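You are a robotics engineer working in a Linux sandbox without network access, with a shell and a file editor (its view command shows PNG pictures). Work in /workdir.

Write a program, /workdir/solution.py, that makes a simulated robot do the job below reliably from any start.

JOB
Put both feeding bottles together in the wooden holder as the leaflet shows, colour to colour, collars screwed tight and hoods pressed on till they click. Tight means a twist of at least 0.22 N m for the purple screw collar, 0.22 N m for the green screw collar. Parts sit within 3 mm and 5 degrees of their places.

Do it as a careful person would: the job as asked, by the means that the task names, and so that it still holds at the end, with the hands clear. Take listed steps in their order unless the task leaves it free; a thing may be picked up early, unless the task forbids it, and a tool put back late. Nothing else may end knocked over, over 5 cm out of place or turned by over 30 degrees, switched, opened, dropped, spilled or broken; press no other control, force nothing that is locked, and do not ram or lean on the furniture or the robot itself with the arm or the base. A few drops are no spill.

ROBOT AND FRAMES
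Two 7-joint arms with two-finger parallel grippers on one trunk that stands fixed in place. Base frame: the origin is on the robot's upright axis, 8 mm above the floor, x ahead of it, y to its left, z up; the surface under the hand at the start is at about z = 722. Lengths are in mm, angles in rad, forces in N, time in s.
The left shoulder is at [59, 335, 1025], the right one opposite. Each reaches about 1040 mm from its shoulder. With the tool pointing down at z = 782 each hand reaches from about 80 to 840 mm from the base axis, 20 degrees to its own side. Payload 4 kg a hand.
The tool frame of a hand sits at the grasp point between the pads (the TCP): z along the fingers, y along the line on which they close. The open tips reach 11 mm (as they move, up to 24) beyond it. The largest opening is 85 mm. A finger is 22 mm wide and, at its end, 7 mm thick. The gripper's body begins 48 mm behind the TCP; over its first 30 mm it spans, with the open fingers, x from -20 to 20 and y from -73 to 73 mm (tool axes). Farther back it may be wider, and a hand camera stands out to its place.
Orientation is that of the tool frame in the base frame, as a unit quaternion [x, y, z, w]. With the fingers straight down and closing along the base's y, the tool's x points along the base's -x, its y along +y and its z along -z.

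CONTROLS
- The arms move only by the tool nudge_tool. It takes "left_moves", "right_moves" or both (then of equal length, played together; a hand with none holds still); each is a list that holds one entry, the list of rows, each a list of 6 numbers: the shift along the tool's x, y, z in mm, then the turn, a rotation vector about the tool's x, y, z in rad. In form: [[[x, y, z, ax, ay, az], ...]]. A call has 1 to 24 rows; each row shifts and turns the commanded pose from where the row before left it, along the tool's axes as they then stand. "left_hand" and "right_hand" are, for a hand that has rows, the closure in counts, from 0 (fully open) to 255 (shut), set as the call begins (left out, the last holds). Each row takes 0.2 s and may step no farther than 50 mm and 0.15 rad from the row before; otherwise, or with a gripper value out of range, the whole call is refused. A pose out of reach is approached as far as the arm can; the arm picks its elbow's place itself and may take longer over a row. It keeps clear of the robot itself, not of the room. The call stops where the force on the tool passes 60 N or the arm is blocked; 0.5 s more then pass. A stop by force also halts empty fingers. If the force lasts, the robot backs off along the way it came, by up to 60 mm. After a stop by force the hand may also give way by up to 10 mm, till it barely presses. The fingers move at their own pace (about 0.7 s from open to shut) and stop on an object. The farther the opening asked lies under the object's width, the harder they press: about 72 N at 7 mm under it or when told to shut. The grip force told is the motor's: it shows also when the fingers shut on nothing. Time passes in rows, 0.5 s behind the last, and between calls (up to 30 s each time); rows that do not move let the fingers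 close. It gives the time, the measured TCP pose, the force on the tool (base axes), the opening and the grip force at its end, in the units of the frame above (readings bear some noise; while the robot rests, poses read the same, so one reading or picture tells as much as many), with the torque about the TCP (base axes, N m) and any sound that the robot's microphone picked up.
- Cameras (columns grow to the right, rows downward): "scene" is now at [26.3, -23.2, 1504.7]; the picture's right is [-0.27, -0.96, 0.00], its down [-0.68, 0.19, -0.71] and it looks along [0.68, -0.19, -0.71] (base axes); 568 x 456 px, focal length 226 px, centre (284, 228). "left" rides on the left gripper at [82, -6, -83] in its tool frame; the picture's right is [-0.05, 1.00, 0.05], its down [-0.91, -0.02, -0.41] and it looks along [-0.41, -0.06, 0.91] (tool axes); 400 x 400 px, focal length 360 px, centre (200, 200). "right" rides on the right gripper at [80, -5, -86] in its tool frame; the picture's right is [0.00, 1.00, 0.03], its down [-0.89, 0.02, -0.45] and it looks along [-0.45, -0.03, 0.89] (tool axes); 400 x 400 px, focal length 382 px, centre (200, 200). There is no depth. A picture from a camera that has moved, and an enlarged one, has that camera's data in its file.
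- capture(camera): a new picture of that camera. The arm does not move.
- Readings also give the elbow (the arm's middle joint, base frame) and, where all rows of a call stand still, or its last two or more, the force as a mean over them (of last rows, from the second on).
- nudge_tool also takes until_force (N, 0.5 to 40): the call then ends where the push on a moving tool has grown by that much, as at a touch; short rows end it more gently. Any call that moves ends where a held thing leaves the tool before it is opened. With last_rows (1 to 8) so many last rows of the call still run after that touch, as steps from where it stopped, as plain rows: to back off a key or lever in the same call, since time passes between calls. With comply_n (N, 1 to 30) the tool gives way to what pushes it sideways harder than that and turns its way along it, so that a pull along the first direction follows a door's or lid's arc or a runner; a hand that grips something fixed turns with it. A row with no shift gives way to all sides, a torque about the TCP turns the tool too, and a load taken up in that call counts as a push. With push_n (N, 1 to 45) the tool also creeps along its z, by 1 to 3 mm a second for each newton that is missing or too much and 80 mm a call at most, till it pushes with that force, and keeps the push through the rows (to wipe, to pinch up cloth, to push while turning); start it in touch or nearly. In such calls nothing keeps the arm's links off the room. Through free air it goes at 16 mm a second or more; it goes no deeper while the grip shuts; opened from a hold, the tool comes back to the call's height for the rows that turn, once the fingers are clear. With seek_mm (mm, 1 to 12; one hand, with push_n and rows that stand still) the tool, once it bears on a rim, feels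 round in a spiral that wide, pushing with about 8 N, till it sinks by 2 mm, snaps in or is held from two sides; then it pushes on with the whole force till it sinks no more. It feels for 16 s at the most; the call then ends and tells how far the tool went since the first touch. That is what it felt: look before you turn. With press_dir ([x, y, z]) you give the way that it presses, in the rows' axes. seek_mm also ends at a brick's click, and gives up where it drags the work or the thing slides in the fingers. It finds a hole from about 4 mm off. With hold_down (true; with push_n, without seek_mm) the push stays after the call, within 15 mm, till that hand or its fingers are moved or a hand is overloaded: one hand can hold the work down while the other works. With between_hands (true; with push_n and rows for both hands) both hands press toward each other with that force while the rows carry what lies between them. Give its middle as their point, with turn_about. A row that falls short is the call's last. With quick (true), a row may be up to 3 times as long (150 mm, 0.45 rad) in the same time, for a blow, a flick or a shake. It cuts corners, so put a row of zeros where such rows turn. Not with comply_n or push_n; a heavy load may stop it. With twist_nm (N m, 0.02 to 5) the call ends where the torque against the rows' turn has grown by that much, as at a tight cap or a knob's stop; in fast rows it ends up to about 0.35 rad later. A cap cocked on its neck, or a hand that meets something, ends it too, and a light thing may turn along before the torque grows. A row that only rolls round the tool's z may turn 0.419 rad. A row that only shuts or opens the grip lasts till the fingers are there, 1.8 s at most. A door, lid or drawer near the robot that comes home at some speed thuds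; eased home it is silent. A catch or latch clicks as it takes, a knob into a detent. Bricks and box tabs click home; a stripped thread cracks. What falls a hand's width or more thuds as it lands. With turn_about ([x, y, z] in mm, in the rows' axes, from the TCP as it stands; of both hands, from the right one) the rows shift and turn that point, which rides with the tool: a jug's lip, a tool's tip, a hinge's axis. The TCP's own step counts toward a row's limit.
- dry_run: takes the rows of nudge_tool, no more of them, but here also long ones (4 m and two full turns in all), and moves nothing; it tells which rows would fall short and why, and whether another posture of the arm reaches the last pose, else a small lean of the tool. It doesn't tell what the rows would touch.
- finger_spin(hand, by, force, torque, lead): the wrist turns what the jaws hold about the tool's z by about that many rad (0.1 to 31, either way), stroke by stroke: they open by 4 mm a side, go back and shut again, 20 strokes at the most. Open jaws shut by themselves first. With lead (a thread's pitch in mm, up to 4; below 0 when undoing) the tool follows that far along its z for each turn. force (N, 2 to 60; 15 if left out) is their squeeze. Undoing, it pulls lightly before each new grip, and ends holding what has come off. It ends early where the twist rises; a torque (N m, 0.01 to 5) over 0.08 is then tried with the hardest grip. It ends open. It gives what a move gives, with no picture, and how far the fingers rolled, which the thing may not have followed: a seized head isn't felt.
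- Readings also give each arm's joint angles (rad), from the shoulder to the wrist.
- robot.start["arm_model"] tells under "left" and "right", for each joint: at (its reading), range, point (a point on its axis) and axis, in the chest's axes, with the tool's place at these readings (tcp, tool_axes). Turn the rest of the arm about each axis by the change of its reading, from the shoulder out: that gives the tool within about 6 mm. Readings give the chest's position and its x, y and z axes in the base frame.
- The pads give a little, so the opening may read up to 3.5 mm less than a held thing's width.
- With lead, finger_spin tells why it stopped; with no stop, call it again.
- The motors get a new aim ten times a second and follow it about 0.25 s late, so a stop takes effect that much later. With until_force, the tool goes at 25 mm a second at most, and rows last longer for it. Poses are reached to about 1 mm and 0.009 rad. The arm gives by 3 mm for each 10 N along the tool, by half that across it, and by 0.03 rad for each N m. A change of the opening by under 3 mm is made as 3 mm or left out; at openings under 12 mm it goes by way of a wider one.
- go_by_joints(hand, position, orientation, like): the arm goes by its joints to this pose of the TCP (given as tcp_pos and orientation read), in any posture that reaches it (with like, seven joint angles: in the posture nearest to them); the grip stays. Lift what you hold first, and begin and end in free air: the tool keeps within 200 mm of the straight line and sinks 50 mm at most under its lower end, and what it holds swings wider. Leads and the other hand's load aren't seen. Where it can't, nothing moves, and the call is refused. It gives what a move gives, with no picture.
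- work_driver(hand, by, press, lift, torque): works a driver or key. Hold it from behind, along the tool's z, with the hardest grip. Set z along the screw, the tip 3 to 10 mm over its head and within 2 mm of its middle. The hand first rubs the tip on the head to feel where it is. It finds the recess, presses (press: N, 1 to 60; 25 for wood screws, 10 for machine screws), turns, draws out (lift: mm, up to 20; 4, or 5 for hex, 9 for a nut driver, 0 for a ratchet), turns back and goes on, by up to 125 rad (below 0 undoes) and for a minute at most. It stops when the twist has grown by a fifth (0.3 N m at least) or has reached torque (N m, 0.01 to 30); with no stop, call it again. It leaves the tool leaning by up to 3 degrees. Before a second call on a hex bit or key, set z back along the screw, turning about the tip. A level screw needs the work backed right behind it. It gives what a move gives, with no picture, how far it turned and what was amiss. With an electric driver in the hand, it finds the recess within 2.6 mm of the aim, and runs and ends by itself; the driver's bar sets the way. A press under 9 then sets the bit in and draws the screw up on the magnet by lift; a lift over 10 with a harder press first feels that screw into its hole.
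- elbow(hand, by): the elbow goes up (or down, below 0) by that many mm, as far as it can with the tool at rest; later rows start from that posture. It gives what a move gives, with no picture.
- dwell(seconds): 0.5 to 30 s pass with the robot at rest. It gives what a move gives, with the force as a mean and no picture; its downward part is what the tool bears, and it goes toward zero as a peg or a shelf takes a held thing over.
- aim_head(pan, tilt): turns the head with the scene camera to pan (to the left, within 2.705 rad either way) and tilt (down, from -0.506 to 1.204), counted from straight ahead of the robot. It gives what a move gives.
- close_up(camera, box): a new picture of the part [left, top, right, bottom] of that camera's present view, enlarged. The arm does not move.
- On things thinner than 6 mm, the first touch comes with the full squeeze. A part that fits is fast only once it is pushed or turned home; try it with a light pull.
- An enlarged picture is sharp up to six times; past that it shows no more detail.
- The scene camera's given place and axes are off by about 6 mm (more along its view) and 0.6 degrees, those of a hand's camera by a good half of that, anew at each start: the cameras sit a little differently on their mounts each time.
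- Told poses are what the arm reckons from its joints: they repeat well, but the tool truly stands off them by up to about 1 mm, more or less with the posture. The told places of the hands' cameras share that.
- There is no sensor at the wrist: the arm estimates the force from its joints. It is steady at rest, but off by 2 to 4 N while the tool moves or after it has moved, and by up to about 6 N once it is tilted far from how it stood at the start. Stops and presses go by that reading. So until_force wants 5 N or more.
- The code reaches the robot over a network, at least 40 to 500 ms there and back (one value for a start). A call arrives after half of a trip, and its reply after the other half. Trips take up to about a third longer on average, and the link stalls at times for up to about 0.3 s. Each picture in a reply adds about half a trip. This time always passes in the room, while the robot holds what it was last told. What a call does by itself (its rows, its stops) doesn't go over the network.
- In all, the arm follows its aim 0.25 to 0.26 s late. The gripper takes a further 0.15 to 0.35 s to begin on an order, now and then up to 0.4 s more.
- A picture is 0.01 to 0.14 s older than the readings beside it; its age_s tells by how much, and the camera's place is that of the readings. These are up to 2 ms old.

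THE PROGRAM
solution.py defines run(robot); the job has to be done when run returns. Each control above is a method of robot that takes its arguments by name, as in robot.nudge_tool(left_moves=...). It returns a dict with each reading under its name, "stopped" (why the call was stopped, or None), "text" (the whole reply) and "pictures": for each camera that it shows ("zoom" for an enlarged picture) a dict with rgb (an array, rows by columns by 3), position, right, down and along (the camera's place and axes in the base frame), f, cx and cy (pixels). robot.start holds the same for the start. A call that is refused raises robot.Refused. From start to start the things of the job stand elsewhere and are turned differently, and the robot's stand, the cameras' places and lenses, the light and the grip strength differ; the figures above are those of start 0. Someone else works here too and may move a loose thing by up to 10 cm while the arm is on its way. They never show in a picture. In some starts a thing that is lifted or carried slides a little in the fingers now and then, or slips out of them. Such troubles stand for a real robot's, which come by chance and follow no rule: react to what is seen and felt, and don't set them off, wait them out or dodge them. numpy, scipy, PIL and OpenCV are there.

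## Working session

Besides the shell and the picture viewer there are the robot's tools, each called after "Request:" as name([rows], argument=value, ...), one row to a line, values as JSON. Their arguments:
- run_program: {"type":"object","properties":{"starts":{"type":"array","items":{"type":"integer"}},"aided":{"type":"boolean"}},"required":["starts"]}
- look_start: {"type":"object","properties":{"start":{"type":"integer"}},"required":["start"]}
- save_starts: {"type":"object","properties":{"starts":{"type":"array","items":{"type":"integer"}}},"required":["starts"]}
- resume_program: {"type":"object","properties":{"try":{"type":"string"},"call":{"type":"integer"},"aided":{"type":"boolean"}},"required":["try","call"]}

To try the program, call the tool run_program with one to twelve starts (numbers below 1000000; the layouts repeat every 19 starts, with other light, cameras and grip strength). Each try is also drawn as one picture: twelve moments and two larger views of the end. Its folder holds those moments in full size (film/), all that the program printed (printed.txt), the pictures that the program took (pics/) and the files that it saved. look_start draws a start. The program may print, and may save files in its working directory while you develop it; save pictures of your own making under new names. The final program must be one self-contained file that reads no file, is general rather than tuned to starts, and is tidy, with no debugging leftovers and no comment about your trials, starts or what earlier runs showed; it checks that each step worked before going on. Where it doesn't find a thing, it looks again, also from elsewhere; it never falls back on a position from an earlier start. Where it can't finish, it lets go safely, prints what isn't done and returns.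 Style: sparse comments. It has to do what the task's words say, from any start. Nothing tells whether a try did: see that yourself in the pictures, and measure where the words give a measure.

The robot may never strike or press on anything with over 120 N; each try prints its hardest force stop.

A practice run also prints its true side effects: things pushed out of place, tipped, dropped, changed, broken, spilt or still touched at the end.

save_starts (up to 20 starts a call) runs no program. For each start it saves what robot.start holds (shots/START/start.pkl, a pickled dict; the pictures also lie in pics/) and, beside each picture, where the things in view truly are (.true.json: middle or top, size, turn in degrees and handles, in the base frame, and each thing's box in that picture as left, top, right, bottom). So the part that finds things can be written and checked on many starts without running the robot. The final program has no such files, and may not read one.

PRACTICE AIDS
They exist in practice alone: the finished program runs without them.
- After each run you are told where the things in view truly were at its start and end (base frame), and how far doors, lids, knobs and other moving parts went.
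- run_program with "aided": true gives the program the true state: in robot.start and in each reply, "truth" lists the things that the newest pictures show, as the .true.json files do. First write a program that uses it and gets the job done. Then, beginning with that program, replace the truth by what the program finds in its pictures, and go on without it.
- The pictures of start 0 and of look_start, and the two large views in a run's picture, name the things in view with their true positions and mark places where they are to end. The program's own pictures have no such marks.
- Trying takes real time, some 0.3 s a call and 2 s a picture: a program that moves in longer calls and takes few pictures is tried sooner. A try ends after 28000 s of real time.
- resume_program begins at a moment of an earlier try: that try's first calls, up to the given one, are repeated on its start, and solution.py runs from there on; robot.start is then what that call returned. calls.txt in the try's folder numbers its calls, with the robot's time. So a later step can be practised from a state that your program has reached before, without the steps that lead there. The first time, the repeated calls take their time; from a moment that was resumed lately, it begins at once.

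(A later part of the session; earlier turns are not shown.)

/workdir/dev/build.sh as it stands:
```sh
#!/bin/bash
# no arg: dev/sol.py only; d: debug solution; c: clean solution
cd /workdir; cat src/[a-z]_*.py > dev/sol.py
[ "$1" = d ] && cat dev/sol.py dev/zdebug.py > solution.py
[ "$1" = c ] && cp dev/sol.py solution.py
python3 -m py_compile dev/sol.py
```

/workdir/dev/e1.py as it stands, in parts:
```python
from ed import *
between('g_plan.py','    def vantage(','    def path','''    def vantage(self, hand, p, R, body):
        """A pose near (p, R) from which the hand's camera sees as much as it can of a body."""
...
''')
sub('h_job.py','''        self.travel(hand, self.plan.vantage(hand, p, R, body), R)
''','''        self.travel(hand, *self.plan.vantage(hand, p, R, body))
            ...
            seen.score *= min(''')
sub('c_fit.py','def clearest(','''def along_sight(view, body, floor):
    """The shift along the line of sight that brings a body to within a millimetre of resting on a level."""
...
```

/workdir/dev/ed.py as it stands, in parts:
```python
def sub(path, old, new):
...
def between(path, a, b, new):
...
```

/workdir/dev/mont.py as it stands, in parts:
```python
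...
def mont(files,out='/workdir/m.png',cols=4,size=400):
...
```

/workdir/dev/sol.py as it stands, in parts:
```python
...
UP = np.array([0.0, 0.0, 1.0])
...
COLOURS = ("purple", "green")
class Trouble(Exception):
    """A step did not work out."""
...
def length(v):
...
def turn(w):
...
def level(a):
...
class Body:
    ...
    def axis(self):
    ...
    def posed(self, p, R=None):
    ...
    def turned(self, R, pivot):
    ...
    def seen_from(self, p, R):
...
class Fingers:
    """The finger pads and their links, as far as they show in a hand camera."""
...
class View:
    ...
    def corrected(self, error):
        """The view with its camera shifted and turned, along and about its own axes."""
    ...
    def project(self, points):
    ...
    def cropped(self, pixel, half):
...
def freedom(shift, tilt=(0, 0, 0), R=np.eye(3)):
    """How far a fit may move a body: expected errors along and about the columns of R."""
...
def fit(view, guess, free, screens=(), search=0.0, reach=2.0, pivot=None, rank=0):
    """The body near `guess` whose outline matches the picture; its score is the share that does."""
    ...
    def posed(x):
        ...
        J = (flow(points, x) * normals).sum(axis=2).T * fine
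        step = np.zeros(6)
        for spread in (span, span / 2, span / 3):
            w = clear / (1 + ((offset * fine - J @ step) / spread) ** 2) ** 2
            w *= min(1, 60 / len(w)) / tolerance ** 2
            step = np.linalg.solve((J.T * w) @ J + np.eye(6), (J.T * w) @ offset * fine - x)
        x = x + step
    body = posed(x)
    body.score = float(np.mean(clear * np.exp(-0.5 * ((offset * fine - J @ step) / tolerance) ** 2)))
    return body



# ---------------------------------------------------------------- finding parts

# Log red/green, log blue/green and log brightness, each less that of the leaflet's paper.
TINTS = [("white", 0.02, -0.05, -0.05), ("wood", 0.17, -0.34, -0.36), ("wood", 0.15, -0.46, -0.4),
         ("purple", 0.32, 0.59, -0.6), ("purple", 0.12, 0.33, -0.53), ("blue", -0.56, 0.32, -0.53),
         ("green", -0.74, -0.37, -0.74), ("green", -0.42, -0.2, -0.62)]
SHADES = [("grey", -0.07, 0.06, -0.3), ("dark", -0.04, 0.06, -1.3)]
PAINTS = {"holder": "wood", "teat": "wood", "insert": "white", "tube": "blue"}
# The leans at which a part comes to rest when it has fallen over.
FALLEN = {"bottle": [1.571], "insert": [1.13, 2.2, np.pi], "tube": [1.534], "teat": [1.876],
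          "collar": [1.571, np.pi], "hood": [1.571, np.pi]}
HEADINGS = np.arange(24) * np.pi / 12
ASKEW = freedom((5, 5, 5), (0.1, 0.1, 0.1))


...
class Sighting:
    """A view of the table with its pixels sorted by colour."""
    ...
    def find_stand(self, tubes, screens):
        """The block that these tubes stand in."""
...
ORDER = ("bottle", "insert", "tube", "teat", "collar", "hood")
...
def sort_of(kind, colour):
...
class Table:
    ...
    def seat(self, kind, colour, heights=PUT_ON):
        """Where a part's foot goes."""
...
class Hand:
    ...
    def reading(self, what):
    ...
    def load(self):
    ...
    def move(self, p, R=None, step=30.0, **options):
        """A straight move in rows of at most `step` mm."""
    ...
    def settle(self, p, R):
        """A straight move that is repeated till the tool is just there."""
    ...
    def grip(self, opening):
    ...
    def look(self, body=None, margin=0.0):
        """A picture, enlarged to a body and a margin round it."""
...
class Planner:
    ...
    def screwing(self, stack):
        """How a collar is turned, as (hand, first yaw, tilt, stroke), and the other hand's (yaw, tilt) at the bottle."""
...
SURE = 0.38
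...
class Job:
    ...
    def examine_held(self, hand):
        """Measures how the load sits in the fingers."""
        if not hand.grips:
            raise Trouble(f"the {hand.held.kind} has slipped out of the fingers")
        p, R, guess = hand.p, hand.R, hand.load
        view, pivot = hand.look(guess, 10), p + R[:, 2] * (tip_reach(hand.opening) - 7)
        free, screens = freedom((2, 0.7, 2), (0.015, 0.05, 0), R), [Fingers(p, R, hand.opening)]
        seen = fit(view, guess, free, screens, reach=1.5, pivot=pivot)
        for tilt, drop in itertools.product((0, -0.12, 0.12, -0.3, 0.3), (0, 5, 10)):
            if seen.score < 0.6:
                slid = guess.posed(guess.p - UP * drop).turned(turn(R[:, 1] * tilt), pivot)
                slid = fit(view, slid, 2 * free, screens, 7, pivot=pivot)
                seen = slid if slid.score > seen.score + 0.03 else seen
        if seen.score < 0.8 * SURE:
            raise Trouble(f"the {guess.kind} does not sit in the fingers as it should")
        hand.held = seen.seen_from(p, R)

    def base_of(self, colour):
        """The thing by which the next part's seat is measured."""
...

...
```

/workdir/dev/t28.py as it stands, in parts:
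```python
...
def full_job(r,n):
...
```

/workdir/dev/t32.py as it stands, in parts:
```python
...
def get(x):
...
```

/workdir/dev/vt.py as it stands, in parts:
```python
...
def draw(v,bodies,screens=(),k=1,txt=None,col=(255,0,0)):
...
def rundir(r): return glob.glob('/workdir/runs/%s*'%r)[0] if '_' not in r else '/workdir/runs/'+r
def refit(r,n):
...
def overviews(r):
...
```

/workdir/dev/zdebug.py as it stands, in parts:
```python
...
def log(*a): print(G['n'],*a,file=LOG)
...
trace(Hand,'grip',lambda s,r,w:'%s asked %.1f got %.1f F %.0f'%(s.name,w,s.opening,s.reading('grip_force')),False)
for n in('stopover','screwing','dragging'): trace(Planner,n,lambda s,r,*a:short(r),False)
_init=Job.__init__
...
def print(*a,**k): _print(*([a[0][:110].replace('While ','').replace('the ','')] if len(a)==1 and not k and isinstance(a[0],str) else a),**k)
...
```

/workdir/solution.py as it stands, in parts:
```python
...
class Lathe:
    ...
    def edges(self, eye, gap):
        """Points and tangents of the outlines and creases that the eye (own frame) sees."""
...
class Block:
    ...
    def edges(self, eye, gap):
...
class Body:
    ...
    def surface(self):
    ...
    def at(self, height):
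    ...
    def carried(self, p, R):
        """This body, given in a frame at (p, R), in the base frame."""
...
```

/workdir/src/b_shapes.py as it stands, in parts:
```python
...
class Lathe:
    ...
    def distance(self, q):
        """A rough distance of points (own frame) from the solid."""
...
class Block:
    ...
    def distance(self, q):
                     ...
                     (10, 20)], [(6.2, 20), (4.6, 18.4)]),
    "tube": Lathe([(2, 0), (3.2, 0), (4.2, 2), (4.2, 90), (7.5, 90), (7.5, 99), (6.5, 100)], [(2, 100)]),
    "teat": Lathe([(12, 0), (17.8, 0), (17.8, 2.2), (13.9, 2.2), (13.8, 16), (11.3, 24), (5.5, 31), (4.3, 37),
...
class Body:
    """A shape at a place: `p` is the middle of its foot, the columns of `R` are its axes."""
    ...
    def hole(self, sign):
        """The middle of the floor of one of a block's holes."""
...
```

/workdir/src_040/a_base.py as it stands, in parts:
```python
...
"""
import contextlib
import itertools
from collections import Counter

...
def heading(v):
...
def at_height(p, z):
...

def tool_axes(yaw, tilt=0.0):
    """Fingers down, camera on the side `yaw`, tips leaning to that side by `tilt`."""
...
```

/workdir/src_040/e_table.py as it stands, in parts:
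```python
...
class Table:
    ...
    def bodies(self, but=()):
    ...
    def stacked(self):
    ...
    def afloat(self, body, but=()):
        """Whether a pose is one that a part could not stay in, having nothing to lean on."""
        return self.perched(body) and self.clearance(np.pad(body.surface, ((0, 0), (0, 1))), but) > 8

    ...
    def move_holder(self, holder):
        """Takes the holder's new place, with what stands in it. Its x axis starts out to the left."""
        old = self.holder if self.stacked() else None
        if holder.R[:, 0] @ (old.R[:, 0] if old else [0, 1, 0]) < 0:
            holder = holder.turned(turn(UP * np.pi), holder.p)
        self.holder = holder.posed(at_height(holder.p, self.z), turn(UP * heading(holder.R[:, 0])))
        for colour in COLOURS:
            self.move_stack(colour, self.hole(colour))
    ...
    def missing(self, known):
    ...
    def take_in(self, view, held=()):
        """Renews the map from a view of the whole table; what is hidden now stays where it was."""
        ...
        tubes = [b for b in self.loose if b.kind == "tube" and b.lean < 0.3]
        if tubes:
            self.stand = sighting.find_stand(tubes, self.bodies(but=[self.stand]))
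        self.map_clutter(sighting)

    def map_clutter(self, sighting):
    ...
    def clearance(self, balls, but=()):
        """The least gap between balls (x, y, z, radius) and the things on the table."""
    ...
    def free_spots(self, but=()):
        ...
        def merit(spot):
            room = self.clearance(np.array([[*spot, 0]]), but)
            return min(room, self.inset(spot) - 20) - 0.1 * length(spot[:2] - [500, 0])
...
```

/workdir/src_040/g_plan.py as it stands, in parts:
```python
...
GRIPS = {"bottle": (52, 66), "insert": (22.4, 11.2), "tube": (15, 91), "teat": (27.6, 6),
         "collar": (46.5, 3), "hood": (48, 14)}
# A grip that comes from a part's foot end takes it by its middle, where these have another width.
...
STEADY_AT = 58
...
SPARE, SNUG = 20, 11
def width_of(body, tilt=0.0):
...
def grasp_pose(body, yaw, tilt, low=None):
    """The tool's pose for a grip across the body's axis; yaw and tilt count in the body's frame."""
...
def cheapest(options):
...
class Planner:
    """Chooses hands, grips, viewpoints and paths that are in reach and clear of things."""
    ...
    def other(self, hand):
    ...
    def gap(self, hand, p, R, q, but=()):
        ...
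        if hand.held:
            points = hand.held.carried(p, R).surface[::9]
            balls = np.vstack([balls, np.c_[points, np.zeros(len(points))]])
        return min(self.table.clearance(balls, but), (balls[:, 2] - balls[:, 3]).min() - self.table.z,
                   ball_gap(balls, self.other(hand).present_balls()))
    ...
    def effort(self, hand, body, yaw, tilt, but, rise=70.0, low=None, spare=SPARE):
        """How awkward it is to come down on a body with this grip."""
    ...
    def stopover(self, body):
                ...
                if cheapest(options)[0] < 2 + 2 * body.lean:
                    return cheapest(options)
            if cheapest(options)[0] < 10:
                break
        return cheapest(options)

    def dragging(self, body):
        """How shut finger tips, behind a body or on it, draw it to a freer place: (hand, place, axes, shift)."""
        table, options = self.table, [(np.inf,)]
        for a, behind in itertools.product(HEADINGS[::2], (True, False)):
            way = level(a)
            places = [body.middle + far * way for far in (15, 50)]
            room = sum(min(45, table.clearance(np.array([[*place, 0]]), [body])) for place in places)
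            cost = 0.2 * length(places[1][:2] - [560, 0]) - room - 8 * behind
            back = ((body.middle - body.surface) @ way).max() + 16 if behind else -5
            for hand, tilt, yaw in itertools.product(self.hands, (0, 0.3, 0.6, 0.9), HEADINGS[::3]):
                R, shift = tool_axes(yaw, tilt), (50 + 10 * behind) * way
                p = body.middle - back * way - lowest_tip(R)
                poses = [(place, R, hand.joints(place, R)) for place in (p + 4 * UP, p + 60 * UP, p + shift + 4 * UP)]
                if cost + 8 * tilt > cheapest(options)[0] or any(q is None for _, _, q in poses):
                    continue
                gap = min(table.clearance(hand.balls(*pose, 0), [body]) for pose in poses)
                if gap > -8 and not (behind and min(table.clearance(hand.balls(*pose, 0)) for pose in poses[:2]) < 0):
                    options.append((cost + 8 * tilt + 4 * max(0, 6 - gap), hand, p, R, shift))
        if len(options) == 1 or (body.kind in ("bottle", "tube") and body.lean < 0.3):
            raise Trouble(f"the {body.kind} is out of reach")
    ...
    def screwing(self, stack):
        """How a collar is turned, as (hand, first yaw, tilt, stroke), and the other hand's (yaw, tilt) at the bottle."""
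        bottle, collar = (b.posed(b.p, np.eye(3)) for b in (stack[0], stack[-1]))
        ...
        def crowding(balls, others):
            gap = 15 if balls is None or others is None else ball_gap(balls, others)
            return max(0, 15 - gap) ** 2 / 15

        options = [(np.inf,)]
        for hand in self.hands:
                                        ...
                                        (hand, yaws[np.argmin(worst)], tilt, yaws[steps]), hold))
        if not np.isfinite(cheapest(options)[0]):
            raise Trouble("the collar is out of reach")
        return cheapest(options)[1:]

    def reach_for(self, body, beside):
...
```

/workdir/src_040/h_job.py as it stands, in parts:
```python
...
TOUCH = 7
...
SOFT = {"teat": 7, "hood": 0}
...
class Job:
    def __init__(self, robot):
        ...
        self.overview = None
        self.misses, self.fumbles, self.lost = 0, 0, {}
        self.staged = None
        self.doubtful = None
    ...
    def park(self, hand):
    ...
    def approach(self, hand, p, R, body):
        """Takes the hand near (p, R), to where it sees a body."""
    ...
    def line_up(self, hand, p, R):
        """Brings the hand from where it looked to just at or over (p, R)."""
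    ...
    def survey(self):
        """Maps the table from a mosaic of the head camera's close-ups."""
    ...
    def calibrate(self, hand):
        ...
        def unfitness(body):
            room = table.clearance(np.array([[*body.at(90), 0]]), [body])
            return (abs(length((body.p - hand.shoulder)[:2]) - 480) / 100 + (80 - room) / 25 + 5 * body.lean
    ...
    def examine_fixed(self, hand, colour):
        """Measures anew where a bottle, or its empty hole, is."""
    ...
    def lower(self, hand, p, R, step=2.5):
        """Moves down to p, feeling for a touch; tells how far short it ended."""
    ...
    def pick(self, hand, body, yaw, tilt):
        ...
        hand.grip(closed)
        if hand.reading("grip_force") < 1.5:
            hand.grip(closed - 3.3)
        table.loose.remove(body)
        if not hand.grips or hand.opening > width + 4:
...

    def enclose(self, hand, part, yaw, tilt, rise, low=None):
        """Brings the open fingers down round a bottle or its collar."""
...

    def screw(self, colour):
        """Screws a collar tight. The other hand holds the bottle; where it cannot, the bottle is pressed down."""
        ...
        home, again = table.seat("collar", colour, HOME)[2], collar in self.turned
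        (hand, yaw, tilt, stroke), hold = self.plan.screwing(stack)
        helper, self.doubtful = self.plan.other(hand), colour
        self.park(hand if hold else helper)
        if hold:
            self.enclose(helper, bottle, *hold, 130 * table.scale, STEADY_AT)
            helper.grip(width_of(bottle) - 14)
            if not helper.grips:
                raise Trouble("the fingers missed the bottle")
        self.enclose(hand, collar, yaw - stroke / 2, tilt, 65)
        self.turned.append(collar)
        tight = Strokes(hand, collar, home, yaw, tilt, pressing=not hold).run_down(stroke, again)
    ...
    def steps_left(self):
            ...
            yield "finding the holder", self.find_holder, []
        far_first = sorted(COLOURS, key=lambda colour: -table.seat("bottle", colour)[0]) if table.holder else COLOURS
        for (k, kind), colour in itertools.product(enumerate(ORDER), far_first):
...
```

View /workdir/dev/m.png

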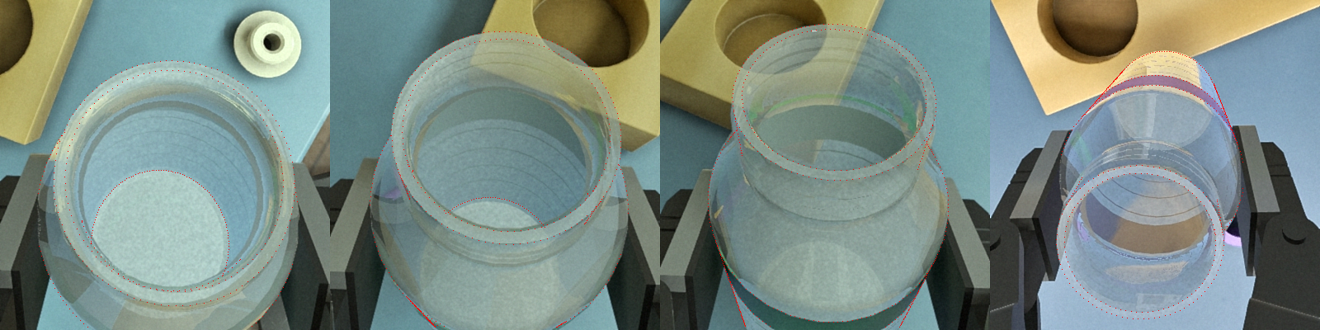

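```bash
cd /workdir/dev && cat > /tmp/e.py <<'E'
from ed import *
between('h_job.py','''        p, R, guess = hand.p, hand.R, hand.load
''','''    def base_of(''','''        seen = fit_held(hand.look(hand.load, 10), hand.load, Fingers(hand.p, hand.R, hand.opening))
        if seen.score < 0.8 * SURE:
            raise Trouble(f"the {seen.kind} does not sit in the fingers as it should")
        hand.held = seen.seen_from(hand.p, hand.R)

''')
sub('c_fit.py','''    body.score = float(np.mean(clear * np.exp(-0.5 * ((offset * fine - J @ step) / tolerance) ** 2)))
    return body
''','''    body.score = float(np.mean(clear * np.exp(-0.5 * ((offset * fine - J @ step) / tolerance) ** 2)))
    return body


def fit_held(view, guess, fingers):
    """Fits a body that may have slid or swung between the pads, trying poses at random till one is clear."""
    R, dice = fingers.R, np.random.default_rng(0)
    pivot, free = fingers.p + R[:, 2] * (fingers.tip - 7), freedom((3, 1, 3), (0.015, 0.07, 0), R)
    best = fit(view, guess, free, [fingers], reach=1.5, pivot=pivot)
    for k, enough in enumerate(np.linspace(0.66, 0.5, 500)):
        if best.score > enough:
            break
        start, spread = (guess, min(1, k / 60)) if k % 2 else (best, 0.5)
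        *shift, tilt = dice.normal(size=4) * [7, 1.5, 7, 0.35] * spread * dice.uniform(0.3, 1)
        trial = start.posed(start.p + R @ shift).turned(turn(R[:, 1] * tilt), pivot)
        trial = fit(view, trial, free, [fingers], 5 * (k % 3 == 0), 3, pivot)
        best = max(best, trial, key=lambda body: body.score - 0.008 * min(10, length(body.p - guess.p)))
    return best
''')
E
cat ed.py; PYTHONPATH=. python3 /tmp/e.py && ./build.sh && grep -n -A12 "def examine_held" sol.py; cat > t35.py <<'E'
from t32 import *
H=[x for x in pickle.load(open('set.pkl','rb')) if len(x[4])==3]
def f(x):
    v,g,b,sc=get(x); F=sc[0]; R=F.R; t0=time.time(); s=fit_held(v,g,F); tl=lambda b:np.arctan2(b.axis@R[:,0],-b.axis@R[:,2])
    return g.kind,length(s.p-b.p),s.score,time.time()-t0,'%s %d %s tilt %.2f old %s %+.2f %.1f | new %.2f %+.2f %.1f %s'%(x[0],x[1],g.kind,tl(g),x[5].split()[3],tl(b)-tl(g),length(b.p-g.p),s.score,tl(s)-tl(g),length(s.p-g.p),s.p-b.p),draw(v,[s],sc,txt=x[0][-2:]+' %d'%x[1])
O=Pool(2).map(f,H,chunksize=4)
for k in ORDER: print(k,sum(o[0]==k for o in O),np.percentile([o[2] for o in O if o[0]==k],[0,10,50]),'t',np.percentile([o[3] for o in O if o[0]==k],[50,90,100]))
B=[o for o in O if o[1]>1.5]
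for o in B: print(o[4])
mont([o[5] for o in B][:18],'m.png',cols=6,size=230)
E
timeout 570 python3 t35.py
```

```text
def sub(path, old, new):
    path='/workdir/src/'+path if '/' not in path else path
    s=open(path).read(); assert s.count(old)==1,(path,old,s.count(old)); open(path,'w').write(s.replace(old,new))
def between(path, a, b, new):
    path='/workdir/src/'+path if '/' not in path else path
    s=open(path).read(); assert s.count(a)==1,(a,s.count(a)); i=s.index(a); j=s.index(b,i+1) if b else len(s); open(path,'w').write(s[:i]+new+s[j:])
1630:    def examine_held(self, hand):
1631-        """Measures how the load sits in the fingers."""
1632-        if not hand.grips:
1633-            raise Trouble(f"the {hand.held.kind} has slipped out of the fingers")
1634-        seen = fit_held(hand.look(hand.load, 10), hand.load, Fingers(hand.p, hand.R, hand.opening))
1635-        if seen.score < 0.8 * SURE:
1636-            raise Trouble(f"the {seen.kind} does not sit in the fingers as it should")
1637-        hand.held = seen.seen_from(hand.p, hand.R)
1638-
1639-    def base_of(self, colour):
1640-        """The thing by which the next part's seat is measured."""
1641-        return ([self.table.holder] + [b for b in self.table.stacks[colour] if b.kind != "tube"])[-1]
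1642-
bottle 68 [0.56 0.62 0.67] t [ 0.04  4.46 12.52]
insert 66 [0.32 0.77 0.82] t [ 0.03  0.03 12.91]
tube 59 [0.69 0.77 0.85] t [0.03 0.03 0.05]
teat 59 [0.62 0.68 0.74] t [0.03 0.03 2.56]
collar 61 [0.63 0.67 0.71] t [0.04 0.04 2.57]
hood 62 [0.63 0.66 0.76] t [0.02 0.07 1.93]
035_start45 70 bottle tilt 0.45 old 0.63 +0.01 4.0 | new 0.62 +0.00 1.2 [1.27 0.7  4.24]
036_start59 170 insert tilt 1.90 old 0.33 -0.20 3.9 | new 0.32 -0.13 2.5 [-0.72 -0.54  1.2 ]
038_start45 71 bottle tilt 0.45 old 0.47 +0.01 4.6 | new 0.62 +0.01 1.1 [0.66 0.2  4.11]
039_start9 49 bottle tilt -0.00 old 0.60 +0.00 1.7 | new 0.63 +0.02 2.1 [-0.22  0.74  1.3 ]
039_start9 279 teat tilt -0.00 old 0.66 +0.03 1.1 | new 0.69 +0.05 3.3 [0.96 0.43 2.13]
040_start14 553 hood tilt -0.00 old 0.62 -0.00 1.3 | new 0.79 -0.05 3.1 [-0.42 -0.05 -2.05]
040_start15 482 hood tilt 0.15 old 0.62 -0.01 0.8 | new 0.64 +0.04 1.4 [-1.37 -0.75  0.4 ]
040_start16 47 bottle tilt 0.60 old 0.56 -0.12 11.7 | new 0.63 +0.00 1.9 [-7.9   8.01  2.76]
040_start16 60 bottle tilt 0.48 old 0.47 +0.31 23.8 | new 0.59 +0.35 28.1 [-6.2  -0.34  5.73]
040_start16 74 bottle tilt 0.79 old 0.41 +0.13 10.2 | new 0.62 +0.17 16.5 [-5.9   0.95  6.26]
040_start16 95 bottle tilt 0.91 old 0.43 -0.04 6.9 | new 0.62 +0.22 20.5 [-15.58  18.76   7.79]
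040_start16 138 bottle tilt 2.40 old 0.74 -0.01 2.1 | new 0.67 -0.00 0.5 [-0.32  0.38  1.54]
040_start16 379 teat tilt 0.15 old 0.63 +0.01 2.2 | new 0.66 +0.04 4.0 [ 0.47 -0.19  1.78]
040_start17 95 bottle tilt 0.30 old 0.47 -0.00 2.3 | new 0.63 +0.01 1.2 [-0.   -0.09  3.03]
```

```bash
cd /workdir/dev && cat > /tmp/e.py <<'E'
from ed import *
sub('c_fit.py','np.linspace(0.66, 0.5, 500)','np.linspace(0.62, 0.5, 500)')
sub('c_fit.py','freedom((3, 1, 3), (0.015, 0.07, 0), R)','freedom((2, 0.8, 2), (0.015, 0.05, 0), R)')
sub('c_fit.py','trial = fit(view, trial, free, [fingers]','trial = fit(view, trial, 1.5 * free, [fingers]')
sub('h_job.py','''        if hand.reading("grip_force") < 1.5:
            hand.grip(closed - 3.3)
''','''        least, more = (1.5, 3.3) if body.kind in SOFT else (40, 7)
        if hand.reading("grip_force") < least:
            hand.grip(closed - more)
''')
E
PYTHONPATH=. python3 /tmp/e.py && ./build.sh; cat > t36.py <<'E'
from t28 import *
from multiprocessing import Pool
def f(a):
    r,far,way,rot=a
    job=full_job(r,40); t=job.table; h0=t.holder; t.loose=[b for b in t.loose if b.kind in('hood','collar')]; out=[]
    t.holder=h0.posed(h0.p+level(way)*far,turn(UP*rot)@h0.R)
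    for c in COLOURS:
        t.stacks[c]=[]
        for kind in ORDER[:5]: t.stacks[c].append(Body(kind,t.seat(kind,c),t.scale,colour=sort_of(kind,c)[1]))
    for c in COLOURS:
        t0=time.time(); (h,y,tl,sk),hold=job.plan.screwing(t.stacks[c])
        out.append('%s%.1f/%.0f/%s d%.0f'%(h.name[0],tl,np.degrees(sk),hold and '%.1f'%hold[1],max(length((t.hole(c)-x.shoulder)[:2]) for x in job.hands)))
    return a,out,'%.1fs'%(time.time()-t0)
for r in Pool(2).map(f,[(r,far,way,rot) for r,L in(('040_start17',((0,0),(42,1.6),(42,2.2),(42,2.8),(100,2.2),(160,2.2))),('038_start59',((0,0),(42,2.2)))) for far,way in L for rot in(0,-.45)]): print(*r)
E
python3 t36.py
```

```text
('040_start17', 0, 0, 0) ['r0.0/90/1.4 d915', 'r0.0/180/None d1008'] 0.5s
('040_start17', 0, 0, -0.45) ['r0.0/90/1.4 d927', 'r0.0/180/None d997'] 0.6s
('040_start17', 42, 1.6, 0) ['r0.0/90/1.4 d883', 'l1.1/15/1.1 d975'] 0.6s
('040_start17', 42, 1.6, -0.45) ['r0.0/90/1.4 d895', 'r0.0/90/1.4 d963'] 0.7s
('040_start17', 42, 2.2, 0) ['r0.0/90/1.4 d873', 'l1.1/15/1.1 d966'] 0.5s
('040_start17', 42, 2.2, -0.45) ['r0.0/90/1.4 d885', 'r0.0/90/1.4 d955'] 0.6s
('040_start17', 42, 2.8, 0) ['r0.0/90/1.4 d878', 'l1.1/15/1.1 d972'] 0.5s
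('040_start17', 42, 2.8, -0.45) ['r0.0/90/1.4 d890', 'l1.1/15/1.1 d961'] 0.6s
('040_start17', 100, 2.2, 0) ['r0.0/90/1.4 d815', 'l0.8/15/1.1 d908'] 0.6s
('040_start17', 100, 2.2, -0.45) ['r0.0/90/1.4 d828', 'r0.0/90/1.4 d897'] 0.6s
('040_start17', 160, 2.2, 0) ['r0.0/90/1.4 d755', 'l0.6/45/1.1 d848'] 0.6s
('040_start17', 160, 2.2, -0.45) ['r0.0/90/1.4 d768', 'r0.0/90/1.4 d837'] 0.6s
('038_start59', 0, 0, 0) ['r0.0/90/1.4 d872', 'l0.9/15/1.4 d947'] 0.7s
('038_start59', 0, 0, -0.45) ['r0.0/90/1.4 d889', 'r0.0/90/1.4 d931'] 0.9s
('038_start59', 42, 2.2, 0) ['r0.0/90/1.4 d831', 'r0.0/90/1.4 d905'] 0.8s
('038_start59', 42, 2.2, -0.45) ['r0.0/90/1.4 d848', 'r0.0/90/1.4 d889'] 0.9s
```

```bash
cd /workdir/dev && cat > /tmp/e.py <<'E'
from ed import *
sub('a_base.py','import contextlib\n','import contextlib\nimport copy\n')
sub('g_plan.py','''"collar": (46.5, 3), "hood": (48, 14)}''','''"collar": (46.5, 3), "hood": (48, 14), "holder": (52, 23)}''')
sub('g_plan.py','''        """How a collar is turned, as (hand, first yaw, tilt, stroke), and the other hand's (yaw, tilt) at the bottle."""''',
'''        """How a collar is best turned: cost, (hand, first yaw, tilt, stroke), the other hand's (yaw, tilt)."""''')
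sub('g_plan.py','''            return max(0, 15 - gap) ** 2 / 15

        options = [(np.inf,)]''','''            return max(0, 15 - gap) ** 2 / 15

        options = [(np.inf, None, None)]''')
sub('g_plan.py','''        if not np.isfinite(cheapest(options)[0]):
            raise Trouble("the collar is out of reach")
        return cheapest(options)[1:]
''','''        return cheapest(options)

    def holder_place(self):
        """Where the holder had best stand for screwing, there or close by, and the (hand, yaw, tilt) to slide it."""
        table, holder = self.table, self.table.holder

        def awkwardness(place):
            later = copy.copy(table)
            later.holder, later.loose = place, [b for b in table.loose if b.kind in ORDER[4:]]
            later.stacks = {c: [Body(kind, later.seat(kind, c), table.scale) for kind in ORDER[:5]] for c in COLOURS}
            return max(Planner(later, self.hands).screwing(stack)[0] for stack in later.stacks.values())

        options = [(awkwardness(holder), holder, None)]
        inward = heading(max((hand.shoulder - holder.p for hand in self.hands), key=length))
        shifts = [np.zeros(3)] + [36 * level(inward + a) for a in (0, 0.7, -0.7)]
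        for shift, a in itertools.product(shifts, (0, 0.4, -0.4)) if options[0][0] > 7 else ():
            place = holder.posed(holder.p + shift, turn(UP * a) @ holder.R)
            if all(place.distance(body.surface).min() > 15 for body in table.bodies(but=[holder])):
                grips = itertools.product(self.hands, (np.pi / 2, -np.pi / 2), (0, 0.2, -0.2))
                cost, grip = cheapest((max(self.effort(hand, b, *way, [holder]) for b in (holder, place)), (hand, *way))
                                      for hand, *way in grips)
                options.append((awkwardness(place) + cost + 2 + length(shift) / 36 + 2 * abs(a), place, grip))
        return cheapest(options)[1:]
''')
sub('e_table.py','''        old = self.holder if self.stacked() else None
        if holder.R[:, 0] @ (old.R[:, 0] if old else [0, 1, 0]) < 0:
            holder = holder.turned(turn(UP * np.pi), holder.p)
        self.holder = holder.posed(at_height(holder.p, self.z), turn(UP * heading(holder.R[:, 0])))
''','''        if holder.R[:, 0] @ (self.holder.R[:, 0] if self.holder else [0, 1, 0]) < 0:
            holder = holder.turned(turn(UP * np.pi), holder.p)
        self.holder = holder.posed(at_height(holder.p, self.z), turn(UP * heading(holder.R[:, 0])))
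''')
between('h_job.py','''    def enclose(''','''    def screw(''','''    def enclose(self, hand, colour, k, yaw, tilt, rise, low=None):
        """Brings the open fingers down round the holder (k = 0) or the k-th part of a bottle."""
        def part():
            return [self.table.holder, *self.table.stacks[colour]][k]

        hand.grip(width_of(part()) + SNUG)
        p, R = grasp_pose(part(), yaw, tilt, low)
        self.approach(hand, p + UP * rise, R, self.base_of(colour))
        self.examine_fixed(hand, colour)
        p, R = grasp_pose(part(), yaw, tilt, low)
        self.line_up(hand, p + UP * rise, R)
        if self.lower(hand, p, R, 5) > 3:
            raise Trouble(f"the fingers met something beside the {part().kind}")
        hand.settle(p, R)

    def clamp(self, hand, body):
        hand.grip(width_of(body) - 14)
        if not hand.grips:
            raise Trouble(f"the fingers missed the {body.kind}")

    def slide_holder(self):
        """Slides the empty holder a little, by the wood between its holes, if both hands need that to get at it."""
        table, self.slides_left = self.table, self.slides_left - 1
        place, grip = self.plan.holder_place()
        if grip:
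            hand, yaw, tilt = grip
            self.park(self.plan.other(hand))
            self.enclose(hand, COLOURS[0], 0, yaw, tilt, 60)
            self.clamp(hand, place)
            p, R = grasp_pose(place, yaw, tilt)
            hand.move(p + UP, R, step=4, until_force=2 * TOUCH)
            hand.grip(width_of(place) + SNUG)
            hand.move(hand.p + UP * 60, step=15)
            table.move_holder(place)
            self.approach(hand, hand.p, hand.R, table.holder)
            self.examine_fixed(hand, COLOURS[0])
            self.survey()
        self.slides_left = 0

''')
sub('h_job.py','''        (hand, yaw, tilt, stroke), hold = self.plan.screwing(stack)
''','''        _, turning, hold = self.plan.screwing(stack)
        if not turning:
            raise Trouble("the collar is out of reach")
        hand, yaw, tilt, stroke = turning
''')
sub('h_job.py','''            self.enclose(helper, bottle, *hold, 130 * table.scale, STEADY_AT)
            helper.grip(width_of(bottle) - 14)
            if not helper.grips:
                raise Trouble("the fingers missed the bottle")
        self.enclose(hand, collar, yaw - stroke / 2, tilt, 65)
''','''            self.enclose(helper, colour, 1, *hold, 130 * table.scale, STEADY_AT)
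            self.clamp(helper, bottle)
        self.enclose(hand, colour, len(stack), yaw - stroke / 2, tilt, 65)
''')
sub('h_job.py','''        self.misses, self.fumbles, self.lost = 0, 0, {}
''','''        self.misses, self.fumbles, self.slides_left, self.lost = 0, 0, 3, {}
''')
sub('h_job.py','''        far_first = sorted(''','''        if self.slides_left:
            yield "bringing the holder within reach", self.slide_holder, []
        far_first = sorted(''')
sub('/workdir/dev/zdebug.py',"('stopover','screwing','dragging')","('stopover','screwing','dragging','holder_place')")
E
PYTHONPATH=. python3 /tmp/e.py && ./build.sh; cat > t37.py <<'E'
from t28 import *
from multiprocessing import Pool
import re
def f(r):
    n=[int(l.split()[0]) for l in open(rundir(r)+'/log.txt') if 'calibrate ->' in l][-1]
    job=full_job(r,n); t=job.table; t0=time.time(); C=[]; _s=Planner.screwing
    def s(self,st): x=_s(self,st); C.append(x[0]); return x
    Planner.screwing=s; pl,g=job.plan.holder_place(); Planner.screwing=_s
    return r,np.array(C).reshape(-1,2).max(1).round(1),g and (g[0].name,g[1:],pl.p-t.holder.p,round(heading(pl.R[:,0])-heading(t.holder.R[:,0]),2)),'%.1fs'%(time.time()-t0)
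R=[d.split('/')[-1] for d in sorted(glob.glob('/workdir/runs/03[89]_*')+glob.glob('/workdir/runs/040_*'))]+['036_start39','036_start43']
for r in Pool(2).map(f,R): print(*r)
E
python3 t37.py
```

```text
038_start38 [1.2] None 1.7s
038_start41 [1.2] None 1.4s
038_start42 [3.4] None 1.4s
038_start45 [3.2] None 1.7s
038_start59 [10.5 10.5 18.4  1.4  3.4  8.8  1.3  8.8  9.   1.3  3.5  8.8  1.2] ('right', (-1.5707963267948966, 0), array([0., 0., 0.]), -0.4) 22.3s
038_start60 [1.2] None 1.5s
039_start10 [4.6] None 1.8s
039_start11 [1.4] None 1.5s
039_start12 [1.4] None 1.7s
039_start13 [1.7] None 1.8s
039_start8 [2.4] None 1.5s
039_start9 [1.5] None 1.4s
040_start101 [1.4] None 1.6s
040_start14 [1.5] None 1.5s
040_start15 [2.8] None 1.8s
040_start16 [1.3] None 1.7s
040_start17 [25.6 25.6 25.7 25.6 23.6 25.6 11.9 23.6 25.6 25.6 23.7 25.7 20.7] ('right', (-1.5707963267948966, 0), array([-23.19,  27.53,   0.  ]), -0.4) 20.2s
040_start18 [2.4] None 1.6s
036_start39 [2.4] None 1.9s
036_start43 [1.2] None 1.6s
```

```bash
cd /workdir/dev && cat > /tmp/e.py <<'E'
from ed import *
sub('g_plan.py','''            if all(place.distance(body.surface).min() > 15 for body in table.bodies(but=[holder])):
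''','''            if table.clearance(dots(place.edges(UP, 4)[0] - UP * 25), [holder]) > 15:
''')
sub('a_base.py','''def tool_axes(''','''def dots(points):
    """Points as balls (x, y, z, radius) of no size."""
    return np.pad(np.atleast_2d(points), ((0, 0), (0, 1)))


def tool_axes(''')
sub('e_table.py','np.pad(body.surface, ((0, 0), (0, 1)))','dots(body.surface)')
sub('e_table.py','np.array([[*spot, 0]])','dots(spot)')
sub('g_plan.py','np.array([[*place, 0]])','dots(place)')
sub('g_plan.py','''            points = hand.held.carried(p, R).surface[::9]
            balls = np.vstack([balls, np.c_[points, np.zeros(len(points))]])
''','''            balls = np.vstack([balls, dots(hand.held.carried(p, R).surface[::9])])
''')
sub('h_job.py','np.array([[*body.at(90), 0]])','dots(body.at(90))')
E
PYTHONPATH=. python3 /tmp/e.py && ./build.sh && ./build.sh d && python3 - <<'E'
s=open('/workdir/solution.py').read()
s=s.replace("[36 * level(inward + a) for a in (0, 0.7, -0.7)]","[72 * level(inward + a) for a in (0, 0.7, -0.7)]").replace("(0, 0.4, -0.4)) if options","(0, 0.6, -0.6)) if options")
s=s.replace('''        far_first = sorted(''','''        return
        far_first = sorted(''')
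open('/workdir/solution.py','w').write(s)
E
```

```text
(no output)
```

Request:
run_program(starts=[36], aided=true)

```text
start 36: the program ran to its end; ended at 161 s after 54 calls; force stops 0; side effects: none; picture: runs/041_start36/film.png
truly, at the start (base frame, mm): bottle holder middle [681.0, -406.0, 754.0], turned 111.0 degrees; purple feeding bottle middle [807.0, -468.0, 795.0], turned 156.0 degrees; vent insert middle [594.0, 188.0, 746.0], turned -97.0 degrees; vent tube middle [663.0, 118.0, 790.0], turned 113.0 degrees; latex teat middle [500.0, -205.0, 758.0], turned 38.0 degrees; green feeding bottle middle [808.0, 85.0, 795.0], turned 50.0 degrees; vent insert middle [676.0, -89.0, 746.0], turned -50.0 degrees; vent tube middle [674.0, 71.0, 790.0], turned 71.0 degrees; latex teat middle [550.0, 106.0, 758.0], turned -114.0 degrees; purple screw collar middle [539.0, -445.0, 745.0], turned 161.0 degrees; purple bottle hood middle [604.0, 46.0, 762.0], turned -165.0 degrees; green screw collar middle [659.0, -174.0, 745.0], turned -48.0 degrees; green bottle hood middle [589.0, -551.0, 762.0], turned -108.0 degrees; tube stand middle [668.0, 94.0, 754.0], turned -78.0 degrees
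truly, at the end (base frame, mm): bottle holder middle [680.0, -333.0, 754.0], turned 77.0 degrees; purple feeding bottle middle [807.0, -468.0, 795.0], turned 156.0 degrees; vent insert middle [594.0, 188.0, 746.0], turned -97.0 degrees; vent tube middle [663.0, 118.0, 790.0], turned 113.0 degrees; latex teat middle [500.0, -205.0, 758.0], turned 38.0 degrees; green feeding bottle middle [808.0, 85.0, 795.0], turned 50.0 degrees; vent insert middle [676.0, -89.0, 746.0], turned -50.0 degrees; vent tube middle [674.0, 71.0, 790.0], turned 71.0 degrees; latex teat middle [550.0, 106.0, 758.0], turned -114.0 degrees; purple screw collar middle [539.0, -445.0, 745.0], turned 161.0 degrees; purple bottle hood middle [604.0, 46.0, 762.0], turned -165.0 degrees; green screw collar middle [659.0, -174.0, 745.0], turned -48.0 degrees; green bottle hood middle [589.0, -551.0, 762.0], turned -108.0 degrees
Both bottles are put together.
real 147 cpu 33
```

```bash
cd /workdir/dev && cat > /tmp/e.py <<'E'
from ed import *
between('g_plan.py','''        shifts = [np.zeros(3)] + [36''','''        return cheapest(options)[1:]''','''        shifts = [np.zeros(3)] + [far * level(inward + a) for far in (42, 84) for a in (0, 0.6, -0.6)]
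        moves = [(4 + (length(shift) / 42) ** 2 + 2 * abs(a), shift, a) for shift in shifts for a in (0, 0.45, -0.45)]
        for bother, shift, a in sorted(moves[1:], key=lambda move: move[0]):
            place = holder.posed(holder.p + shift, turn(UP * a) @ holder.R)
            room = table.clearance(dots(place.edges(UP, 4)[0] - UP * 25), [holder])
            if room > 15 and bother + 1.5 < cheapest(options)[0]:
                grips = itertools.product(self.hands, (np.pi / 2, -np.pi / 2), (0, 0.2, -0.2))
                cost, grip = cheapest((max(self.effort(hand, b, *way, [holder]) for b in (holder, place)), (hand, *way))
                                      for hand, *way in grips)
                options.append((awkwardness(place) + bother + cost, place, grip))
''')
E
PYTHONPATH=. python3 /tmp/e.py && ./build.sh && ./build.sh d && python3 t37.py | grep -v None; cd ..; W=150 dev/tr 040_start18 7 30
```

```text
038_start59 [10.5 21.3  1.2] ('right', (-1.5707963267948966, 0), array([0., 0., 0.]), -0.45) 4.9s
040_start17 [25.6 25.7 25.6 23.6 23.6 23.7 25.6  4.1 25.6 15.4 25.6  4.1  8.4  8.5] ('right', (-1.5707963267948966, 0), array([-27.06,  32.12,   0.  ]), -0.45) 21.2s
164 lower -> short 1.4 off [0.16 -0.13] F [2.2 -0.2 3. ]
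168 fit tube 0.92 p [670.1 5.62 786.8 ] moved [0.49 -0.76 -1.57] lean 0.003 ERR 
168 seated -> True
168 t=314 add tube purple
168 stopover -> (2.36 left 1.90 6.28 6.28 tube/[580. 212.6 736. ]^1.53)
168 t=314 pick left tube/[767.3 370.8 736. ]^1.53 6.28 1.90
171 fit tube 0.04 p [779.99 439.32 769.58] moved [12.68 68.51 33.54] lean 1.843 ERR 
171 TROUBLE in pick the tube is not where it was seen
171 t=320 recover True
181 t=331 add tube purple
181 stopover -> (2.36 left 1.90 6.28 6.28 tube/[580. 212.6 736. ]^1.53)
181 t=331 pick left tube/[766.9 370.9 736. ]^1.53 6.28 1.90
184 fit tube 0.04 p [821.69 356.08 739.54] moved [54.78 -14.78 3.5 ] lean 1.268 ERR 
184 TROUBLE in pick the tube is not where it was seen
```

```bash
cd /workdir; grep "read_overview" runs/040_start18/log.txt | python3 -c "
import sys,re
for l in sys.stdin: print(l.split()[0],re.findall(r'(?:tube|stand)/\[[^\]]*\]\S*',l))"; W=170 dev/lg 040_start18 184 235 | grep -v "read_over"; cd dev; cat > t38.py <<'E'
from t28 import *
r='040_start18'; V=overviews(r); j=full_job(r,168); ims=[]
for v in V[:2]:
    v=v.corrected(j.head_error); c=v.cropped(v.project(np.array([745,359,780.])),np.array([80,80])); ims.append(draw(c,[b for b in j.table.loose if b.kind=='tube'],k=2.5))
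ims.append(refit(r,171)[0].rgb)
mont(ims,'m.png',cols=3)
E
python3 t38.py
```

```text
10 ['stand/[732.6 322.4 727.5]^0.00:0.50', 'tube/[749.  343.5 734. ]^0.00:0.65', 'tube/[719.  301.8 734. ]^0.00:0.66']
20 ['stand/[724.2 336.9 731.4]^0.00:0.75', 'tube/[767.5 370.8 735.7]^1.53:0.55', 'tube/[709.7 315.6 737.5]^0.00:0.66']
31 ['stand/[724.  337.1 731.8]^0.00:0.71', 'tube/[767.3 370.8 736. ]^1.53:0.54', 'tube/[709.3 315.6 737.9]^0.00:0.66']
181 ['stand/[724.  337.1 731.8]^0.00:0.71', 'tube/[766.9 370.9 736. ]^1.53:0.52']
194 ['stand/[724.9 336.3 731.4]^0.00:0.74', 'tube/[739.5 357.6 737.9]^0.00:0.65']
184 fit tube 0.04 p [821.69 356.08 739.54] moved [54.78 -14.78 3.5 ] lean 1.268 ERR 
184 TROUBLE in pick the tube is not where it was seen
184 t=341 recover False
194 t=353 add tube purple
194 t=353 hunt (tube None)
197 fit tube 0.91 p [744.65 358.64 736.44] moved [24.93 12.15 4. ] lean 0.002 ERR 
197 hunt -> tube/[744.7 358.6 736.4]^0.00:0.91
197 t=359 pick left tube/[744.7 358.6 736.4]^0.00 5.76 0.15
200 fit tube 0.91 p [745.02 358.71 737.53] moved [0.37 0.07 1.09] lean 0.001 ERR 
205 lower -> short -0.2 off [-0.93 -0.83] F [1.8 -0.7 0.3]
206 fit tube 0.91 p [744.54 358.72 737.3 ] moved [-0.66 -0.14 0.58] lean 0.001 ERR 
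208 grip -> left asked 8.8 got 15.6 F 25
209 t=383 put_on left purple
211 fit insert 0.87 p [567.11 28.09 862.05] moved [-0.17 0.08 -0.1 ] lean 0.001 ERR 
212 fit tube 0.86 p [545.32 49.41 905.42] moved [0.13 -0.34 -0.17] lean 0.006 ERR 
220 lower -> short 0.7 off [-0.13 -0.32] F [1.4 1.3 3.2]
224 fit tube 0.88 p [567.13 28.28 787.79] moved [0.03 0.19 -0.59] lean 0.009 ERR 
224 seated -> True
224 t=406 add teat green
224 t=406 pick left teat/[767.9 116.4 731.6]^0.00 6.02 0.15
228 fit teat 0.75 p [768.88 113.12 731.03] moved [0.98 -3.28 -0.52] lean 0.001 ERR 
232 lower -> short -2.4 off [0.32 -0.92] F [0.6 0.8 1.8]
233 fit teat 0.78 p [768.7 113.43 730.7 ] moved [-0.18 0.31 -0.33] lean 0.002 ERR 
```

View /workdir/dev/m.png

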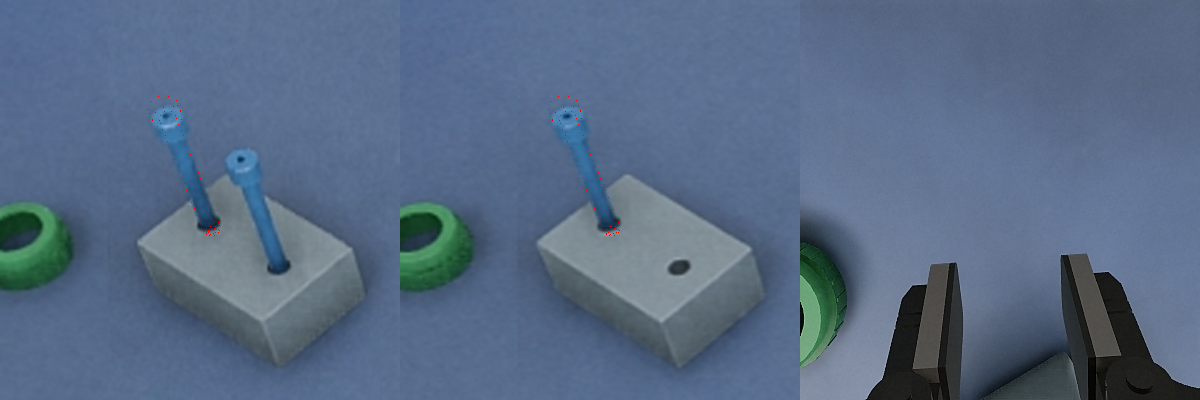

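```bash
cd /workdir/dev && cat > t39.py <<'E'
from t28 import *
from multiprocessing import Pool
def f(r):
    L=open(rundir(r)+'/log.txt').read().splitlines()
    n=[int(l.split()[0]) for l in L if 'calibrate ->' in l][-1]
    job=full_job(r,n); t=job.table; t.loose=[]; t.holder=t.stand=None
    t.take_in(overviews(r)[0].corrected(job.head_error))
    return r[-7:],len(t.loose),t.missing(t.loose),[(b.kind,round(b.lean,1)) for b in t.loose if b.lean>.1],'%.2f'%t.stand.score if t.stand else None
R=[d.split('/')[-1] for d in sorted(glob.glob('/workdir/runs/03[5689]_*')+glob.glob('/workdir/runs/04[01]_*'))]
O=Pool(2).map(f,R); print([o for o in O if o[1]!=12 or o[3]],len(O),[o[4] for o in O])
E
python3 t39.py; cat > /tmp/e.py <<'E'
from ed import *
sub('b_shapes.py','''(7.5, 99), (6.5, 100)], [(2, 100)]),''','''(7.5, 99), (6.5, 100)], [(2, 100)],
                  paint=[(4.2, 25), (4.2, 90), (7.5, 90), (7.5, 100), (2, 100)]),''')
sub('e_table.py','''        if tubes:
            self.stand = sighting.find_stand(tubes, self.bodies(but=[self.stand]))
''','''        if tubes:
            stand = sighting.find_stand(tubes, self.bodies(but=[self.stand]))
            self.stand = stand if stand.score > 0.4 else self.stand
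''')
E
PYTHONPATH=. python3 /tmp/e.py && ./build.sh && python3 t39.py; grep -l "tube/\[[^]]*\]^1.5" ../runs/03[2-9]*/log.txt ../runs/040*/log.txt
```

```text
[('start10', 11, [('insert', None)], [], '0.93'), ('start18', 12, [], [('tube', 1.5)], '0.71')] 31 ['0.89', '0.90', '0.90', '0.93', '0.81', '0.86', '0.82', '0.81', '0.88', '0.82', '0.82', '0.84', '0.89', '0.90', '0.25', '0.86', '0.81', '0.89', '0.93', '0.88', '0.89', '0.86', '0.90', '0.88', '0.87', '0.93', '0.90', '0.94', '0.93', '0.71', '0.29']
[('start10', 11, [('insert', None)], [], '0.93'), ('start11', 12, [], [('tube', 1.5)], '0.84')] 31 ['0.89', '0.90', '0.90', '0.93', '0.81', '0.86', '0.82', '0.81', '0.88', '0.83', '0.82', '0.84', '0.89', '0.90', '0.92', '0.86', '0.81', '0.89', '0.93', '0.84', '0.89', '0.87', '0.90', '0.89', '0.87', '0.93', '0.90', '0.94', '0.93', '0.80', '0.95']
../runs/032_start6/log.txt
../runs/033_start6/log.txt
../runs/035_start42/log.txt
../runs/036_start59/log.txt
../runs/036_start63/log.txt
../runs/037_start42/log.txt
../runs/038_start42/log.txt
../runs/039_start13/log.txt
../runs/040_start18/log.txt
```

```bash
cd /workdir/dev && cat > t40.py <<'E'
from t28 import *
import sol
_f=sol.fit; _m=Sighting.matched; M={}
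def fit2(v,g,*a,**k):
    b=_f(v,g,*a,**k)
    if g.kind=='tube': print('   %s lean %.1f merit %.2f score %.2f'%(g.p.round(),g.lean,M.get(id(g),-9),b.score))
    return b
K=[]
def m2(s,*a):
    r=_m(s,*a); M[id(r[1])]=r[0]; K.append(r[1])
    if r[1].kind=='tube' and r[1].lean<.1: print('  upright merit %.2f'%r[0],r[1].p.round())
    return r
sol.fit=fit2; Sighting.matched=m2; ims=[]
for r in('039_start11','040_start18'):
    L=open(rundir(r)+'/log.txt').read().splitlines(); print(r)
    n=[int(l.split()[0]) for l in L if 'calibrate ->' in l][-1]
    job=full_job(r,n); t=job.table; t.loose=[]; t.holder=t.stand=None; v=overviews(r)[0].corrected(job.head_error)
    t.take_in(v); S=Sighting(v,t); x,y=v.project(t.stand.top).astype(int); s=np.s_[y-80:y+40,x-60:x+60]
    ims+=[cv2.resize(i,(300,300)) for i in(v.rgb[s],np.uint8(np.dstack([S.painted[k][s] for k in('grey','table','blue')])*255))]
mont(ims,'m.png',cols=4)
E
python3 t40.py
```

```text
039_start11
  upright merit 0.81 [727. 263. 738.]
  upright merit 0.80 [726. 264. 738.]
  upright merit 0.81 [727. 263. 738.]
   [727. 263. 738.] lean 0.0 merit 0.81 score 0.67
   [738. 267. 736.] lean 1.5 merit 0.96 score 0.44
   [708. 227. 736.] lean 1.5 merit 0.70 score 0.64
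   [866. 311. 736.] lean 1.5 merit 0.70 score 0.47
   [862. 318. 736.] lean 1.5 merit 0.68 score 0.47
  upright merit 0.63 [699. 218. 738.]
   [711. 218. 736.] lean 1.5 merit 0.82 score 0.64
   [707. 227. 736.] lean 1.5 merit 0.74 score 0.64
040_start18
  upright merit 0.91 [738. 357. 738.]
   [738. 357. 738.] lean 0.0 merit 0.91 score 0.64
  upright merit 0.85 [710. 316. 738.]
  upright merit 0.85 [710. 316. 738.]
   [710. 316. 738.] lean 0.0 merit 0.85 score 0.65
   [723. 319. 736.] lean 1.5 merit 1.01 score 0.52
   [719. 326. 736.] lean 1.5 merit 0.86 score 0.53
   [845. 379. 736.] lean 1.5 merit 0.73 score 0.30
   [842. 370. 736.] lean 1.5 merit 0.71 score 0.47
```

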